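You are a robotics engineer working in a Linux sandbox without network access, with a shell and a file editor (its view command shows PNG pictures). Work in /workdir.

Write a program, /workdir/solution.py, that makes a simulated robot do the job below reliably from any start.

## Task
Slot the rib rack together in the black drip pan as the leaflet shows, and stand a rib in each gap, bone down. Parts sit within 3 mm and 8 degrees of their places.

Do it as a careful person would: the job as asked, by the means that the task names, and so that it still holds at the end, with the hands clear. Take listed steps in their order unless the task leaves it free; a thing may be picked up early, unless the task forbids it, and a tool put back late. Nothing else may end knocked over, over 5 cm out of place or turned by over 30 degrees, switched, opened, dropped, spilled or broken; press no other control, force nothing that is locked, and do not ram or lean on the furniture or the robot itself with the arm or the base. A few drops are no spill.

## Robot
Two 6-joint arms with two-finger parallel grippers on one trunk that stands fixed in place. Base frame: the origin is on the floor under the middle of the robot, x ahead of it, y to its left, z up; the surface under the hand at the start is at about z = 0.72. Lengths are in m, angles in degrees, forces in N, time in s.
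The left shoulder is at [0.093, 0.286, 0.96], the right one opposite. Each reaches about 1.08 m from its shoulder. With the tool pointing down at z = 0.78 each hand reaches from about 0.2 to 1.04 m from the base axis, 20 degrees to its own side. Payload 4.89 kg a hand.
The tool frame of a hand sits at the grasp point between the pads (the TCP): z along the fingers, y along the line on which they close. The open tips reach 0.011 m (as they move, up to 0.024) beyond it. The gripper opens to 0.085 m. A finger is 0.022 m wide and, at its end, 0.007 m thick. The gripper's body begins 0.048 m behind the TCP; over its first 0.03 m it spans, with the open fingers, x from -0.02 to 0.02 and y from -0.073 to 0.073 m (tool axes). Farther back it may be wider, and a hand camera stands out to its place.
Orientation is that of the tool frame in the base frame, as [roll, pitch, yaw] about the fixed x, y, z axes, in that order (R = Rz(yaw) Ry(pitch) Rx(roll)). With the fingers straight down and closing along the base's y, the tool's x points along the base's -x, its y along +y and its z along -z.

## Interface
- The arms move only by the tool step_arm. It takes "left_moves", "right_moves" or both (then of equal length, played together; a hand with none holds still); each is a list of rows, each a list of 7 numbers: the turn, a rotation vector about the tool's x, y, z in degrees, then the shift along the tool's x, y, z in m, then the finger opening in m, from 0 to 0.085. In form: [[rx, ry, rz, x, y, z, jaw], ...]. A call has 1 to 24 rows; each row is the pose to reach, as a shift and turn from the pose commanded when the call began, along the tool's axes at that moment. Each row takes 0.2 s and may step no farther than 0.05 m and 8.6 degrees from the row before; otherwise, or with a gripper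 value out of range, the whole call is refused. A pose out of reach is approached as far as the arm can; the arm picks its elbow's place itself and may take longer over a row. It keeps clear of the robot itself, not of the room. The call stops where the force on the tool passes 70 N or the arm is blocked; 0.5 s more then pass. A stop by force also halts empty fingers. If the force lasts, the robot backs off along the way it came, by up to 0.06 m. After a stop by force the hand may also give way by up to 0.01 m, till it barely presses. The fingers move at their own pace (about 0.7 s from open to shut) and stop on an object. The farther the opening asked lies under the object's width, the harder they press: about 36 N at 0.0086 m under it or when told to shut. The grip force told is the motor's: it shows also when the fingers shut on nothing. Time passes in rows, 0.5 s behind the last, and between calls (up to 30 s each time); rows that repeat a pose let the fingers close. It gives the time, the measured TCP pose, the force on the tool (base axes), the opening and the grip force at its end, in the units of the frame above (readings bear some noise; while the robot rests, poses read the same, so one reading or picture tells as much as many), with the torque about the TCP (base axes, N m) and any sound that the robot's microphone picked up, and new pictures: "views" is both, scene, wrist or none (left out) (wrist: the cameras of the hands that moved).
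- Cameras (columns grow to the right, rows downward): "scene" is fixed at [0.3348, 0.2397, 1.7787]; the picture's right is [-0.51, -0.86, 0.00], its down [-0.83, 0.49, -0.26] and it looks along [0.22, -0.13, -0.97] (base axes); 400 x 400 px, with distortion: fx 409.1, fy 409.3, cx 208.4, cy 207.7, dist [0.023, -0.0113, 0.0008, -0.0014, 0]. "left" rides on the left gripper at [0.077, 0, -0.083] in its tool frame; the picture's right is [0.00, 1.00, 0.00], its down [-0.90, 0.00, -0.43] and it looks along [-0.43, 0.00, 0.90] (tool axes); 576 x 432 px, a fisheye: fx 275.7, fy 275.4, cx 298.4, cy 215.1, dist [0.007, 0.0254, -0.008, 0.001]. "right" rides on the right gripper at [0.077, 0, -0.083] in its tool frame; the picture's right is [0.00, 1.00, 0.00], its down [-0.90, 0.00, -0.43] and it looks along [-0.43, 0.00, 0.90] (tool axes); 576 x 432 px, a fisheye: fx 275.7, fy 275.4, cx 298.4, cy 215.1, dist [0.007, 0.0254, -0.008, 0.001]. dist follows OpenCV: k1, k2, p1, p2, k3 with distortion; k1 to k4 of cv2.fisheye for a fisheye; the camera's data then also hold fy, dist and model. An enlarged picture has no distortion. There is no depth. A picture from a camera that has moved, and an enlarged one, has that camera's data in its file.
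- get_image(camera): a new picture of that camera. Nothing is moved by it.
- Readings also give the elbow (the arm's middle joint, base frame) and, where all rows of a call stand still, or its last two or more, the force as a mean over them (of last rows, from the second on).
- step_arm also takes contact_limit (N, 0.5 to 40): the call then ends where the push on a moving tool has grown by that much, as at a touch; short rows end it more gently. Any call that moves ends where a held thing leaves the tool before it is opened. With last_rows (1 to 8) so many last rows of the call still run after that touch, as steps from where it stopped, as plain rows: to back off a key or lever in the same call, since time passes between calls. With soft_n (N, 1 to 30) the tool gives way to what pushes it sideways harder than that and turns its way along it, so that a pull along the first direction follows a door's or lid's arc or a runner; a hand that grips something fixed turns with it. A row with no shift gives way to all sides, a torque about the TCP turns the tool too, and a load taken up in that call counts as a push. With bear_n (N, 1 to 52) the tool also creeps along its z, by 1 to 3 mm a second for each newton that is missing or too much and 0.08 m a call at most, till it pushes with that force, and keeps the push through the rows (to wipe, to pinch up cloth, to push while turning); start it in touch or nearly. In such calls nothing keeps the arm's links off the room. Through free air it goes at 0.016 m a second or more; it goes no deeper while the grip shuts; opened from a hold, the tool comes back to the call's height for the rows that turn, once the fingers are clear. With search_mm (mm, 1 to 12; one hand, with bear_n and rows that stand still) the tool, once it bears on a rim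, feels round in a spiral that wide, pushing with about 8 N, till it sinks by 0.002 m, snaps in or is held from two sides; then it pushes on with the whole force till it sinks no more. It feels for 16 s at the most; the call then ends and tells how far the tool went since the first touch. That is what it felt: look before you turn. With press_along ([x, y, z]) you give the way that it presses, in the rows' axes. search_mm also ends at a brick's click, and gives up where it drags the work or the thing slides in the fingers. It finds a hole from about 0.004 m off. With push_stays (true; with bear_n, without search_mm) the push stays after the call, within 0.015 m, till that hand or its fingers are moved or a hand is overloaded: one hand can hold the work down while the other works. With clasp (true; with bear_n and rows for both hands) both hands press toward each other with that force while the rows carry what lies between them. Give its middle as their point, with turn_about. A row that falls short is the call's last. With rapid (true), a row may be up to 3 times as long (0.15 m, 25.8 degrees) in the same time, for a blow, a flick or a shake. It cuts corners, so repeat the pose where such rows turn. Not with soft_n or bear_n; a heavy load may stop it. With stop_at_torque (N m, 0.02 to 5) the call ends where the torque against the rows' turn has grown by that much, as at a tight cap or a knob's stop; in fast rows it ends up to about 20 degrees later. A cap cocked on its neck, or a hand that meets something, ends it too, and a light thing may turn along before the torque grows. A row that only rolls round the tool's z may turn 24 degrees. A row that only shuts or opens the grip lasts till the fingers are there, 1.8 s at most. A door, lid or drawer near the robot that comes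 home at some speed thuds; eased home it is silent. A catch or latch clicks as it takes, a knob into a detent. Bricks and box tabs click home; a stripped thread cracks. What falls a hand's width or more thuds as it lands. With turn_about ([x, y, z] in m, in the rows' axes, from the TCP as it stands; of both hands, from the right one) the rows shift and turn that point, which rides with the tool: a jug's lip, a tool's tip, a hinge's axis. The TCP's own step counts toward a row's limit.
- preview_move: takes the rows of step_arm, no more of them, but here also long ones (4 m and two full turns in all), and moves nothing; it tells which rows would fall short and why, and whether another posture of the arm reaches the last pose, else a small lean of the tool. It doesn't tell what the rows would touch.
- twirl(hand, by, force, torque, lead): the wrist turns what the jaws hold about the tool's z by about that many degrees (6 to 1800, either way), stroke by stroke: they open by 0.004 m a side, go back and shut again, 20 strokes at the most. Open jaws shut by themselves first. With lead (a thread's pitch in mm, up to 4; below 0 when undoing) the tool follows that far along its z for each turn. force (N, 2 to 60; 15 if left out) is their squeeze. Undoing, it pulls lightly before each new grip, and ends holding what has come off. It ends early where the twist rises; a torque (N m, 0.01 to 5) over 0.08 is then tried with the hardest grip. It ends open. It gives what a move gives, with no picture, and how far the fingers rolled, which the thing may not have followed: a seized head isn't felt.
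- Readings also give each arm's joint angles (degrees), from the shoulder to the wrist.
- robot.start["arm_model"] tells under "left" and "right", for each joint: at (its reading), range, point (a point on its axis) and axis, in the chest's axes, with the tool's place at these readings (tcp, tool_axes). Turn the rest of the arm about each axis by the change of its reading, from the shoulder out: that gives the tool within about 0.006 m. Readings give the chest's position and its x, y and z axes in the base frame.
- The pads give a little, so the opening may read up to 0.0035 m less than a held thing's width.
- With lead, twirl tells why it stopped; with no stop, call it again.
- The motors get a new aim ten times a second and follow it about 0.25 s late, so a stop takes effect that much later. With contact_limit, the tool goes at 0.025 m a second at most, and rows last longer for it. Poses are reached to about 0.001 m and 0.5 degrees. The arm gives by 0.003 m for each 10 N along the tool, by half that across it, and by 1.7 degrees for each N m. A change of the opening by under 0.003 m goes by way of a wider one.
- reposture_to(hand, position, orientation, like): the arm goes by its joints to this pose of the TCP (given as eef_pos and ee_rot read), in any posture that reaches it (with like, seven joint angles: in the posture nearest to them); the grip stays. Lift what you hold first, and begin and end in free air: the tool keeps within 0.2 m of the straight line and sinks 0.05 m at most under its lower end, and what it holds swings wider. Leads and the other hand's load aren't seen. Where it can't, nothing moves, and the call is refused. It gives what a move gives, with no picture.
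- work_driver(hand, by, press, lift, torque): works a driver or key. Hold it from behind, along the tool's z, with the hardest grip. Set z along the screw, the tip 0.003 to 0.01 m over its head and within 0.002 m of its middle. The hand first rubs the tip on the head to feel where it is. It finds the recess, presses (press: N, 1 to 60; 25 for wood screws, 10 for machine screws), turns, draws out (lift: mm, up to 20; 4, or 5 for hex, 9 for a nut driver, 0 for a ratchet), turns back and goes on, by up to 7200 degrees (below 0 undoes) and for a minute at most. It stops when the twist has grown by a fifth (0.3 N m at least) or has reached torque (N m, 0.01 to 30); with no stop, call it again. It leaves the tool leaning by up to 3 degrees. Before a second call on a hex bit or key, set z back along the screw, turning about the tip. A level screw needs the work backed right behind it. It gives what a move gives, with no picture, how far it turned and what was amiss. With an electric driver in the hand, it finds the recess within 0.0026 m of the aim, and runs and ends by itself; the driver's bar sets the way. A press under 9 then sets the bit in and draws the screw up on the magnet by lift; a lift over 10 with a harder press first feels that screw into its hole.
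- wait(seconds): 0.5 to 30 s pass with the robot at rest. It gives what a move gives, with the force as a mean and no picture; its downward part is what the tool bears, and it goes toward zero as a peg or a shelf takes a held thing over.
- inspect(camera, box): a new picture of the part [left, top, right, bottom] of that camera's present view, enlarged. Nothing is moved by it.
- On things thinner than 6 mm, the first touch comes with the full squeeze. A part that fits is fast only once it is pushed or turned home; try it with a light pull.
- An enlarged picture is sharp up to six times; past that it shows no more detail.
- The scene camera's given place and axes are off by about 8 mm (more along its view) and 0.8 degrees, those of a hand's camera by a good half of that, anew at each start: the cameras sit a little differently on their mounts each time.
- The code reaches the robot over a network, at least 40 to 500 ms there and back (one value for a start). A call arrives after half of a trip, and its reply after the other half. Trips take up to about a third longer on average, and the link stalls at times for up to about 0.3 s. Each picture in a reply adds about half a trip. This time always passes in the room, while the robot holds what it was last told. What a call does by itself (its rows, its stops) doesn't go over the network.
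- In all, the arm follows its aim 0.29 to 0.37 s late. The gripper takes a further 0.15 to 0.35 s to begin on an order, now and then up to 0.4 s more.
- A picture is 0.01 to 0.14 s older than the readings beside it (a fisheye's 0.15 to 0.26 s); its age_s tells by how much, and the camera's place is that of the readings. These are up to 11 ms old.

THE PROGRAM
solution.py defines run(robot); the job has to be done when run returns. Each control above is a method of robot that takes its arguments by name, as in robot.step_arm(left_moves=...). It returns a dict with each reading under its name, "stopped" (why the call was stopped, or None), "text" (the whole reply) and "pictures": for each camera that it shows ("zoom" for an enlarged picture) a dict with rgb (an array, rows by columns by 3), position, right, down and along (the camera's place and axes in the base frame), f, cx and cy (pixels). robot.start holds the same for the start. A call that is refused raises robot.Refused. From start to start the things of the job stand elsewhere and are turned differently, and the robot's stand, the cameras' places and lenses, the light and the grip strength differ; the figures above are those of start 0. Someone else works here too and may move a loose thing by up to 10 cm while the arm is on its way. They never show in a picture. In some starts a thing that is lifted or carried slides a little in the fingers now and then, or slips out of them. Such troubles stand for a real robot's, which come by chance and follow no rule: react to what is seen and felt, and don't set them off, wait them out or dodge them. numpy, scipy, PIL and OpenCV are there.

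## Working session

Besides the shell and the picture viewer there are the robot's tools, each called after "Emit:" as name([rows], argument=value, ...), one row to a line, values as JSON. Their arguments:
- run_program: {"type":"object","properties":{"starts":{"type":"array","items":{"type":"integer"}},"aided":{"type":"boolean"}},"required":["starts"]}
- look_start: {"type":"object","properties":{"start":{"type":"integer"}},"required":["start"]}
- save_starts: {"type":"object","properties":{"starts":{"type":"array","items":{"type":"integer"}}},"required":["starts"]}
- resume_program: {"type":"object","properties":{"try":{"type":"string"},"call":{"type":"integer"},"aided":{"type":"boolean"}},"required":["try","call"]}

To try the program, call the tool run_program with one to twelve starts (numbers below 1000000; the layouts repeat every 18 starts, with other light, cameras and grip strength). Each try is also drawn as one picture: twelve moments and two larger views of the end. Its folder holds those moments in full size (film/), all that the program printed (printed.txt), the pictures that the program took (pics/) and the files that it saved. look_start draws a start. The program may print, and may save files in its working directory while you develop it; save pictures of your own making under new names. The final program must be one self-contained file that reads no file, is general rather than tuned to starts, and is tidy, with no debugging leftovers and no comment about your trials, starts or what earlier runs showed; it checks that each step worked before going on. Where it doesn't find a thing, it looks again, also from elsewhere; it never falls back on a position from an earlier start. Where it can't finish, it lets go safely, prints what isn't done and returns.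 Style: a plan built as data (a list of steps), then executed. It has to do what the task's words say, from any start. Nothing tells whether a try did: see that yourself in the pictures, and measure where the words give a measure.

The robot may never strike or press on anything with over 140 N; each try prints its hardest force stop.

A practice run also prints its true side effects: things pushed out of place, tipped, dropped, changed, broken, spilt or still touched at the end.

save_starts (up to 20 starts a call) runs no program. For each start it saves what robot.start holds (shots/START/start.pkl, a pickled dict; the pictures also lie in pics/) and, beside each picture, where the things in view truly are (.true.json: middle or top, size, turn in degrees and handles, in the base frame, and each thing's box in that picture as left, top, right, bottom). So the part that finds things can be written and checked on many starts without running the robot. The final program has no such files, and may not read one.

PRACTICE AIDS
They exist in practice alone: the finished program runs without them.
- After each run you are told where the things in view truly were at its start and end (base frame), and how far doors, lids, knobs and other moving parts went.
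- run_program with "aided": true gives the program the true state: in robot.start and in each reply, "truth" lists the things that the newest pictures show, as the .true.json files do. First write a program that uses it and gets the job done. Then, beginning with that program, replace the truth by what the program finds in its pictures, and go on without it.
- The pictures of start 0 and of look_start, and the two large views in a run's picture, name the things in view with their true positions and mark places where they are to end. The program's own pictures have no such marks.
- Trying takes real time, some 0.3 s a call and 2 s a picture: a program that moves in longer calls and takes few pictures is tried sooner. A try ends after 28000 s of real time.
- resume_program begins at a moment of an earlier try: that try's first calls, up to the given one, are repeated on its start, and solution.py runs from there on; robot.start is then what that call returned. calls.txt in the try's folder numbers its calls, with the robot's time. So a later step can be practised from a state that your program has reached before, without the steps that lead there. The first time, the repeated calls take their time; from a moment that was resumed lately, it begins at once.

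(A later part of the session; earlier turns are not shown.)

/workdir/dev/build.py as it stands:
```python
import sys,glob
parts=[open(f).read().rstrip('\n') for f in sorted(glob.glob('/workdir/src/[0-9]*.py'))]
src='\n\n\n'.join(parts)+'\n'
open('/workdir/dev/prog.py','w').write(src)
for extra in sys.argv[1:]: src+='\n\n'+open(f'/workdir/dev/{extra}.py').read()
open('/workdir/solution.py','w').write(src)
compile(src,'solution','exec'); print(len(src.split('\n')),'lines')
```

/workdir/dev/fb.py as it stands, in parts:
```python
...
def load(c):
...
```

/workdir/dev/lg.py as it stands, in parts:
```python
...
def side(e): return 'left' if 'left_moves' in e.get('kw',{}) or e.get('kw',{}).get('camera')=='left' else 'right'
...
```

```bash
cd /workdir/dev; cat lg.py; cat > p1.py <<'E'
from lg import *
log=pickle.load(open(sys.argv[1]+'/log.pkl','rb')); lo,hi=int(sys.argv[2]),int(sys.argv[3])
np.set_printoptions(suppress=True,precision=4,linewidth=220)
for e in log:
    if not lo<=e['call']<=hi: continue
    if 'note' in e: print('      note',[x[:3,3] if isinstance(x,np.ndarray) and x.shape==(4,4) else x for x in e['note']]); continue
    if 'left_eef_pos' not in e: continue
    s=side(e); st=[x for x in e['stack'] if x not in('play','move','g','call','_slipping','run')][:2]
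    pan=[(t['centre'],t.get('turn',t.get('yaw'))) for t in e['truth'] if 'pan' in t['name']]
    print(e['call'],round(e['clock'],1),s[0],'/'.join(st),e[s+'_eef_pos'],e[s+'_ee_rot'],'F',e[s+'_force'],'w',e[s+'_width'],e.get('stopped'),pan,e.get('text','')[:0])
E
python3 p1.py ../runs/038_start245 20 110 | cut -c1-250 | grep -v "look" | head -120
```

```text
import pickle,sys,glob,numpy as np
np.set_printoptions(suppress=True,precision=4,linewidth=200)
def L(d): return pickle.load(open(glob.glob(f'/workdir/runs/{d}*')[0]+'/log.pkl','rb'))
def side(e): return 'left' if 'left_moves' in e.get('kw',{}) or e.get('kw',{}).get('camera')=='left' else 'right'
if __name__=='__main__':
    log=L(sys.argv[1]); a,b=(int(sys.argv[2]),int(sys.argv[3])) if len(sys.argv)>3 else (0,-1)
    kind=sys.argv[4] if len(sys.argv)>4 else None; last={}
    for e in log:
        if 'note' in e:
            n=e['note']
            if n[0]=='crash': n=(n[0],n[1][-120:].replace('\n',' '))
            if b<0 or a<=e['call']<=b: print(e['call'],round(e['clock']),*[(np.round(x[:3,3],4) if getattr(x,'shape',0)==(4,4) else round(float(x),4) if isinstance(x,float) else x) for x in n][:6])
            continue
        if e['notes'] or (e.get('stopped') and 'as much as' not in e['stopped']): print('  !!',e['call'],e.get('clock'),[s for s in e['stack'] if s not in('play','move','g','call','_slipping')][:3],e['notes'],(e.get('stopped') or '')[:90])
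        if a<=e['call']<=b:
            s=side(e); st=[x for x in e['stack'] if x not in('play','move','g','call','_slipping','run')][:2]
            if s+'_eef_pos' in e: print(e['call'],e['clock'],s[0],*st,e[s+'_eef_pos'],e[s+'_ee_rot'],'w',e[s+'_width'],'F',e[s+'_force'],'STOP' if e['stopped'] else '',end=' ')
            else: print(e['call'],'pic',s[0],*st,end=' ')
            if kind:
                now={tuple(t['centre'])+(t['yaw'],t['tilt']) for t in e['truth'] if kind in t['name']}
                print(*[x for x in now if x not in last],end=''); last.update(dict.fromkeys(now))
            print()
20 37.7 l go/travel [0.702, 0.0186, 0.9699] [179.9, 30.0, 144.9] F [0.3, 1.1, 0.2] w 0.0848 None [([0.76, -0.107, 0.732], -90.0)] 
22 40.8 l go/travel [0.6161, -0.1454, 0.8791] [155.9, 0.2, -179.9] F [-0.7, 0.1, 0.2] w 0.0848 None [([0.76, -0.107, 0.732], -90.0)] 
24 44.4 l go/travel [0.6857, -0.1352, 1.0165] [179.9, -0.2, -110.2] F [-0.2, -0.3, 0.6] w 0.0848 None [([0.76, -0.107, 0.732], -90.0)] 
26 47.7 l go/travel [0.674, 0.013, 0.9062] [-157.6, 9.5, -166.0] F [0.7, -0.5, 0.2] w 0.0848 None [([0.76, -0.107, 0.732], -90.0)] 
      note ['calibrate', 1432, None]
      note ['locate_pan', array([ 0.7602, -0.1062,  0.732 ])]
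28 65.8 l go/park [0.3598, 0.3802, 1.0498] [-180.0, 0.1, 179.9] F [0.3, -0.8, -0.5] w 0.0848 None [] 
29 70.8 r go/travel [0.7554, 0.0852, 0.9097] [-179.8, -0.1, 179.9] F [0.0, 0.7, 0.1] w 0.0852 None [([0.76, -0.107, 0.732], -90.0)] 
31 72.8 r go/travel [0.7733, 0.1713, 0.9159] [-180.0, 20.0, 179.9] F [-0.2, 0.2, -0.6] w 0.0852 None [([0.76, -0.107, 0.732], -90.0)] 
33 74.9 r go/travel [0.7151, 0.1452, 0.9195] [-179.9, 0.1, -180.0] F [-1.1, -0.9, -0.6] w 0.0852 None [([0.76, -0.107, 0.732], -90.0)] 
      note ['locate_plates', array([0.8124, 0.1596, 0.7305]), 'rrddddd']
      note ['survey', 4, array([ 1.1191, -0.081 ,  0.8379])]
35 78.7 r go/travel [0.8038, -0.0, 0.8588] [180.0, 11.8, 177.1] F [0.1, -0.6, -0.3] w 0.0505 None [([0.76, -0.107, 0.732], -90.0)] 
37 80.5 r go/travel [0.8032, 0.0906, 0.8593] [179.9, 12.1, 177.1] F [0.6, 0.0, 0.1] w 0.0505 None [([0.76, -0.107, 0.732], -90.0)] 
      note ['confirm', 'rail', np.float64(0.0018447762476458724), array([0.8085, 0.0913, 0.746 ])]
39 82.2 r get_hold/take [0.806, 0.0906, 0.8115] [179.8, 12.1, 177.1] F [-0.4, 0.1, 0.3] w 0.0183 None [([0.76, -0.107, 0.732], -90.0)] 
      note ['confirm', 'rail', np.float64(0.00033399977990235464), array([0.8086, 0.091 , 0.746 ])]
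41 83.4 r close_on/get_hold [0.806, 0.0907, 0.8053] [179.9, 12.1, 176.5] F [-0.2, -0.4, -0.3] w 0.0183 None [([0.76, -0.107, 0.732], -90.0)] 
42 85.5 r close_on/get_hold [0.806, 0.0919, 0.7715] [179.9, 12.1, 176.6] F [0.1, 0.4, -0.5] w 0.0179 None [([0.76, -0.107, 0.732], -90.0)] 
43 86.9 r set_jaw/close_on [0.8059, 0.0911, 0.7714] [-179.7, 12.1, 176.9] F [-2.3, -4.1, 1.0] w 0.0028 None [([0.76, -0.107, 0.732], -90.0)] 
      note ['close_on', 'rail', 'right', True, 0.0028, array([-2.3, -4.1,  1. ]), array([-0.0028,  0.    ,  0.0254])]
44 88.0 r lift/take [0.8067, 0.0911, 0.7911] [-180.0, 12.1, 176.7] F [-0.3, 0.1, -1.5] w 0.0028 None [([0.76, -0.107, 0.732], -90.0)] 
45 89.4 r go/travel [0.8063, 0.092, 0.8781] [-180.0, 12.0, 176.7] F [-0.4, 0.2, -1.7] w 0.0028 None [([0.76, -0.107, 0.732], -90.0)] 
      note ['take', 'rail', 'right', 'right', array([0.8086, 0.091 , 0.746 ]), np.float64(0.4630520485687366), array([-0.0025,  0.    ,  0.0257])]
46 93.6 r go/travel [0.7955, -0.109, 0.8787] [-179.9, 12.1, -90.3] F [0.2, 0.4, -2.0] w 0.0028 None [([0.76, -0.107, 0.732], -90.0)] 
      note ['check_pan', array([ 0.7603, -0.1067,  0.732 ])]
48 94.7 r go/travel [0.7959, -0.1097, 0.8788] [-179.9, 12.1, -90.3] F [0.5, -0.8, -2.4] w 0.0028 None [([0.76, -0.107, 0.732], -90.0)] 
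49 95.9 r go/travel [0.7954, -0.11, 0.8021] [-179.9, 12.1, -90.3] F [-0.4, 0.0, -2.3] w 0.0028 None [([0.76, -0.107, 0.732], -90.0)] 
50 97.4 r lower/insert [0.7957, -0.1097, 0.7893] [-179.9, 12.1, -90.3] F [-0.1, -1.1, -2.4] w 0.0028 None [([0.76, -0.107, 0.732], -90.0)] 
51 99.6 r lower/insert [0.7952, -0.1098, 0.7759] [-179.9, 12.2, -89.9] F [-0.5, 0.0, -0.9] w 0.0028 stopped in row 8 (right hand): the force on the tool changed by as much as was asked; the commanded pose now lies on the row's line, as far along as t
      note ['lower', 'rail 1 in its clips', array([ 0.7953, -0.1095,  0.7674]), array([-0.0001, -0.0003,  0.0085])]
52 102.4 r bear_down/work_in [0.7953, -0.1099, 0.7758] [-179.8, 12.2, -89.9] F [-1.8, -2.6, 7.8] w 0.0028 None [([0.76, -0.107, 0.732], -90.0)] 
53 106.6 r bear_down/work_in [0.7949, -0.1103, 0.7674] [-179.3, 11.1, -89.7] F [0.2, 1.1, 0.1] w 0.0028 stopped in row 2 (right hand): it sank and bears again, or is held from two sides; the commanded pose is now the measured one [([0.76, -0.107, 0.7
      note ['work_in', 4, np.float64(-2.220446049250313e-16)]
54 107.9 r set_jaw/let_go [0.7949, -0.1102, 0.7674] [-179.3, 11.1, -89.7] F [-0.9, 0.7, 0.2] w 0.0118 None [([0.76, -0.107, 0.732], -90.0)] 
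55 109.6 r let_go/insert [0.7945, -0.1106, 0.8031] [-179.3, 11.1, -89.7] F [1.0, -0.4, -0.4] w 0.0118 None [([0.76, -0.107, 0.732], -90.0)] 
56 110.7 r insert/fit_plate [0.7948, -0.1102, 0.8534] [-179.3, 11.1, -89.7] F [-0.6, 0.0, -0.9] w 0.0118 None [([0.76, -0.107, 0.732], -90.0)] 
57 114.7 r go/travel [0.755, -0.1071, 0.9684] [179.9, 0.1, -179.8] F [-1.3, -0.6, -0.3] w 0.0852 None [([0.76, -0.107, 0.732], -90.0)] 
59 117.0 r go/travel [0.6448, -0.1568, 0.9311] [164.1, 27.0, 172.4] F [-1.0, 0.4, 0.2] w 0.0852 None [([0.76, -0.107, 0.732], -90.0)] 
61 119.6 r go/travel [0.7219, -0.0193, 0.9484] [-157.9, 7.6, -176.8] F [0.5, -0.3, -0.2] w 0.0852 None [([0.76, -0.107, 0.732], -90.0)] 
      note ['locate_pan', array([ 0.7595, -0.1056,  0.732 ])]
63 124.7 r feel_height/insert [0.7944, -0.0919, 0.9483] [-180.0, 0.0, -90.2] F [0.5, 0.0, -0.2] w 0.0001 None [([0.76, -0.107, 0.732], -90.0)] 
64 130.3 r feel_height/insert [0.7943, -0.0917, 0.8775] [-180.0, 0.0, -90.2] F [-0.6, 0.8, -0.1] w 0.0001 None [([0.76, -0.107, 0.732], -90.0)] 
65 135.8 r feel_height/insert [0.7936, -0.0918, 0.8059] [-180.0, 0.0, -90.2] F [-0.6, 0.1, 0.2] w 0.0001 None [([0.76, -0.107, 0.732], -90.0)] 
66 138.5 r feel_height/insert [0.7943, -0.0918, 0.7837] [-180.0, 0.0, -90.2] F [-0.1, 0.0, 0.7] w 0.0001 stopped in row 9 (right hand): the force on the tool changed by as much as was asked; the commanded pose now lies on the row's line, as far along
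67 139.9 r feel_height/insert [0.7949, -0.0926, 0.8696] [-179.9, 0.0, -90.2] F [-0.3, 0.8, 0.0] w 0.0001 None [([0.76, -0.107, 0.732], -90.0)] 
      note ['feel_height', 'rail 1 in its clips', np.float64(-0.00019244238033733208)]
68 144.3 r go/travel [0.8053, 0.0371, 0.8623] [-179.9, 12.0, 176.8] F [0.9, 0.9, -0.7] w 0.0502 None [([0.76, -0.107, 0.732], -90.0)] 
70 146.1 r go/travel [0.8056, 0.1265, 0.8618] [-179.9, 12.0, 176.9] F [0.1, -0.3, 0.3] w 0.0502 None [([0.76, -0.107, 0.732], -90.0)] 
      note ['confirm', 'rail', np.float64(0.0022746780412889363), array([0.8108, 0.1261, 0.746 ])]
72 147.8 r get_hold/take [0.8087, 0.126, 0.8152] [-179.9, 12.0, 176.9] F [0.1, -0.6, 0.2] w 0.0182 None [([0.76, -0.107, 0.732], -90.0)] 
      note ['confirm', 'rail', np.float64(0.00026993665522887905), array([0.811, 0.126, 0.746])]
74 149.0 r close_on/get_hold [0.8086, 0.1263, 0.8097] [-179.9, 12.0, 176.9] F [0.7, 0.7, -0.1] w 0.0182 None [([0.76, -0.107, 0.732], -90.0)] 
75 151.1 r close_on/get_hold [0.8083, 0.1264, 0.7756] [-179.9, 12.0, 176.9] F [0.6, 0.6, 0.4] w 0.0182 None [([0.76, -0.107, 0.732], -90.0)] 
76 152.5 r set_jaw/close_on [0.8084, 0.126, 0.7756] [-179.8, 12.0, 177.0] F [-0.7, -2.0, -0.2] w 0.0027 None [([0.76, -0.107, 0.732], -90.0)] 
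      note ['close_on', 'rail', 'right', True, 0.0027, array([-0.7, -2. , -0.2]), array([-0.0026,  0.    ,  0.0296])]
77 153.8 r lift/take [0.8083, 0.1259, 0.7949] [-179.9, 11.9, 176.9] F [-0.5, 0.3, -2.1] w 0.0027 None [([0.76, -0.107, 0.732], -90.0)] 
78 155.2 r go/travel [0.8073, 0.1263, 0.8817] [-179.9, 11.9, 176.9] F [0.8, -0.4, -2.3] w 0.0027 None [([0.76, -0.107, 0.732], -90.0)] 
      note ['take', 'rail', 'right', 'right', array([0.811, 0.126, 0.746]), np.float64(3.7658776049031433), array([-0.0025,  0.    ,  0.0297])]
79 159.3 r go/travel [0.7247, -0.1077, 0.8817] [179.9, 12.1, -90.4] F [0.7, 0.0, -2.1] w 0.0027 None [([0.76, -0.107, 0.732], -90.0)] 
      note ['check_pan', array([ 0.7598, -0.1062,  0.732 ])]
81 160.4 r go/travel [0.7251, -0.1082, 0.8821] [179.9, 12.1, -90.4] F [-0.1, 1.2, -2.1] w 0.0027 None [([0.76, -0.107, 0.732], -90.0)] 
82 161.6 r go/travel [0.7254, -0.1084, 0.807] [179.9, 12.1, -89.9] F [0.0, -0.7, -2.3] w 0.0027 None [([0.76, -0.107, 0.732], -90.0)] 
83 163.1 r lower/insert [0.7253, -0.1082, 0.7939] [179.9, 12.1, -89.9] F [0.4, -0.3, -2.7] w 0.0027 None [([0.76, -0.107, 0.732], -90.0)] 
84 164.9 r lower/insert [0.7246, -0.1103, 0.7847] [-179.8, 12.0, -90.1] F [1.2, -0.4, -2.4] w 0.0027 stopped in row 6 (right hand): the force on the tool changed by as much as was asked; the commanded pose now lies on the row's line, as far along as 
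      note ['lower', 'rail 2 in its clips', array([ 0.7248, -0.1087,  0.7716]), array([-0.0002, -0.0016,  0.0131])]
85 167.7 r bear_down/work_in [0.7246, -0.1102, 0.7847] [-179.7, 12.0, -90.1] F [-1.8, -3.3, 4.4] w 0.0027 None [([0.76, -0.107, 0.732], -90.0)] 
86 171.9 r bear_down/work_in [0.7243, -0.11, 0.7763] [-179.0, 10.8, -89.9] F [-0.1, 0.2, 0.9] w 0.0027 stopped in row 2 (right hand): it sank and bears again, or is held from two sides; the commanded pose is now the measured one [([0.76, -0.107, 0.73
87 189.3 r bear_down/work_in [0.7235, -0.1137, 0.7744] [-179.9, 10.3, -88.2] F [-2.4, -3.7, 6.9] w 0.0032 None [([0.758, -0.11, 0.732], -89.0)] 
      note ['work_in', 4, np.float64(0.0027999999999998026)]
88 191.5 r set_jaw/let_go [0.7232, -0.1137, 0.7745] [180.0, 10.3, -88.5] F [0.5, 0.8, 0.0] w 0.012 None [([0.758, -0.11, 0.732], -89.0)] 
89 193.0 r let_go/insert [0.7233, -0.1122, 0.8075] [180.0, 10.3, -87.5] F [-0.8, -0.5, -0.2] w 0.012 None [([0.758, -0.11, 0.732], -89.0)] 
90 194.2 r insert/fit_plate [0.7228, -0.1127, 0.8576] [180.0, 10.3, -87.5] F [0.3, -0.3, -0.1] w 0.012 None [([0.758, -0.11, 0.732], -89.0)] 
91 198.4 r go/travel [0.7546, -0.1048, 0.9674] [-179.6, 0.0, -179.7] F [0.1, 0.7, -0.9] w 0.0854 None [([0.758, -0.11, 0.732], -89.0)] 
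93 200.6 r go/travel [0.6443, -0.1559, 0.9313] [164.0, 27.1, 172.6] F [-0.8, 0.8, 0.2] w 0.0854 None [([0.758, -0.11, 0.732], -89.0)] 
95 203.3 r go/travel [0.7209, -0.0185, 0.9477] [-158.0, 7.4, -176.5] F [0.6, 0.5, 1.3] w 0.0854 None [([0.758, -0.11, 0.732], -89.0)] 
      note ['locate_pan', array([ 0.7575, -0.1085,  0.732 ])]
97 208.5 r feel_height/insert [0.7218, -0.0951, 0.9477] [-179.8, 0.2, -89.0] F [1.2, 0.6, 0.8] w 0.0 None [([0.758, -0.11, 0.732], -89.0)] 
98 214.1 r feel_height/insert [0.7221, -0.0949, 0.8764] [-179.8, 0.2, -89.0] F [0.1, 0.0, -0.3] w 0.0 None [([0.758, -0.11, 0.732], -89.0)] 
99 219.7 r feel_height/insert [0.7226, -0.0953, 0.8051] [-179.8, 0.2, -89.0] F [-0.1, -0.8, -0.2] w 0.0 None [([0.758, -0.11, 0.732], -89.0)] 
100 222.3 r feel_height/insert [0.7221, -0.0952, 0.7837] [-179.8, 0.2, -89.0] F [-0.8, 0.2, 0.9] w 0.0 stopped in row 9 (right hand): the force on the tool changed by as much as was asked; the commanded pose now lies on the row's line, as far along a
101 223.7 r feel_height/insert [0.7221, -0.0947, 0.8681] [180.0, 0.0, -89.0] F [-0.9, -0.4, 1.0] w 0.0 None [([0.758, -0.11, 0.732], -89.0)] 
      note ['feel_height', 'rail 2 in its clips', np.float64(-0.00019244238033733208)]
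102 227.8 r go/travel [0.7385, 0.0752, 0.8773] [-179.7, 15.1, 177.3] F [0.5, -0.8, -0.2] w 0.0505 None [([0.758, -0.11, 0.732], -89.0)] 
104 229.7 r go/travel [0.7392, 0.1659, 0.8766] [179.8, 15.0, 176.7] F [0.3, 0.1, 0.4] w 0.0505 None [([0.758, -0.11, 0.732], -89.0)] 
      note ['confirm', 'divider', np.float64(0.004614892523885291), array([0.738 , 0.1651, 0.76  ])]
106 231.4 r get_hold/take [0.7354, 0.1651, 0.8297] [179.8, 15.0, 177.1] F [-0.5, 0.0, 0.9] w 0.0204 None [([0.758, -0.11, 0.732], -89.0)] 
      note ['confirm', 'divider', np.float64(0.00022887798205255798), array([0.7381, 0.1649, 0.76  ])]
108 232.5 r close_on/get_hold [0.7353, 0.1653, 0.8239] [179.8, 15.0, 176.7] F [0.7, -0.2, -0.9] w 0.0204 None [([0.758, -0.11, 0.732], -89.0)] 
109 234.8 r close_on/get_hold [0.7345, 0.1648, 0.7895] [179.8, 15.0, 176.7] F [-0.4, 0.0, 0.6] w 0.0204 None [([0.758, -0.11, 0.732], -89.0)] 
110 236.4 r set_jaw/close_on [0.7345, 0.1647, 0.7893] [179.9, 15.1, 176.7] F [0.0, -1.4, 0.3] w 0.0029 None [([0.758, -0.11, 0.732], -89.0)] 
      note ['close_on', 'divider', 'right', True, 0.0029, array([ 0. , -1.4,  0.3]), array([-0.0036,  0.    ,  0.0293])]
```

View /workdir/runs/038_start245/film.png

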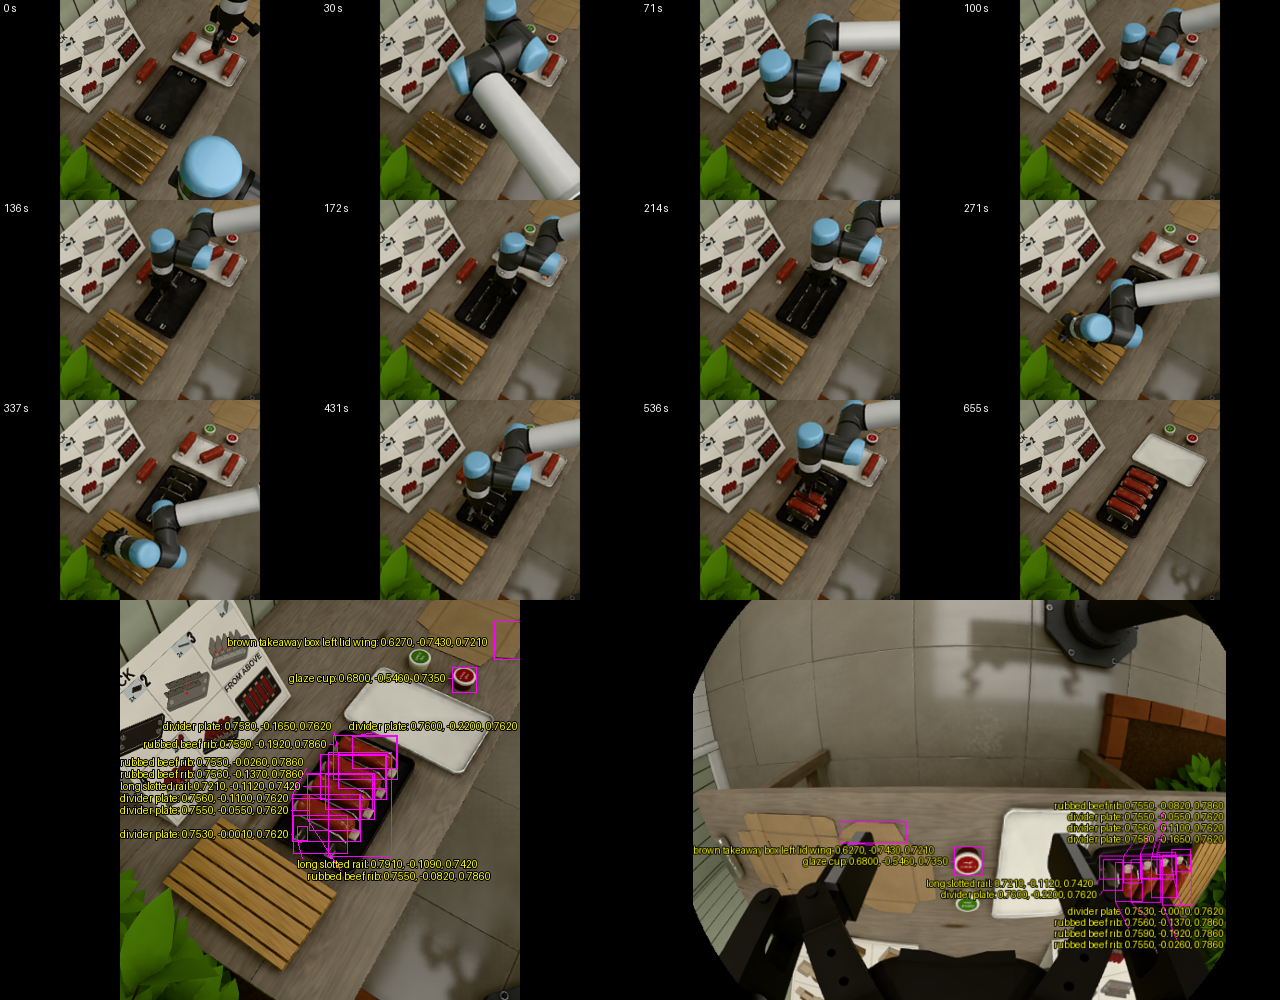

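```bash
cd /workdir; python3 dev/build.py; awk 'length>120' solution.py | head; python3 -m pyflakes solution.py 2>&1 | head; python3 -c "import ast;ast.parse(open('solution.py').read())"; grep -n -i -E "spy|truth|pickle|debug|open\(" solution.py | head; wc -l solution.py
```

```text
2120 lines
python3.13: No module named pyflakes
2119 solution.py
```

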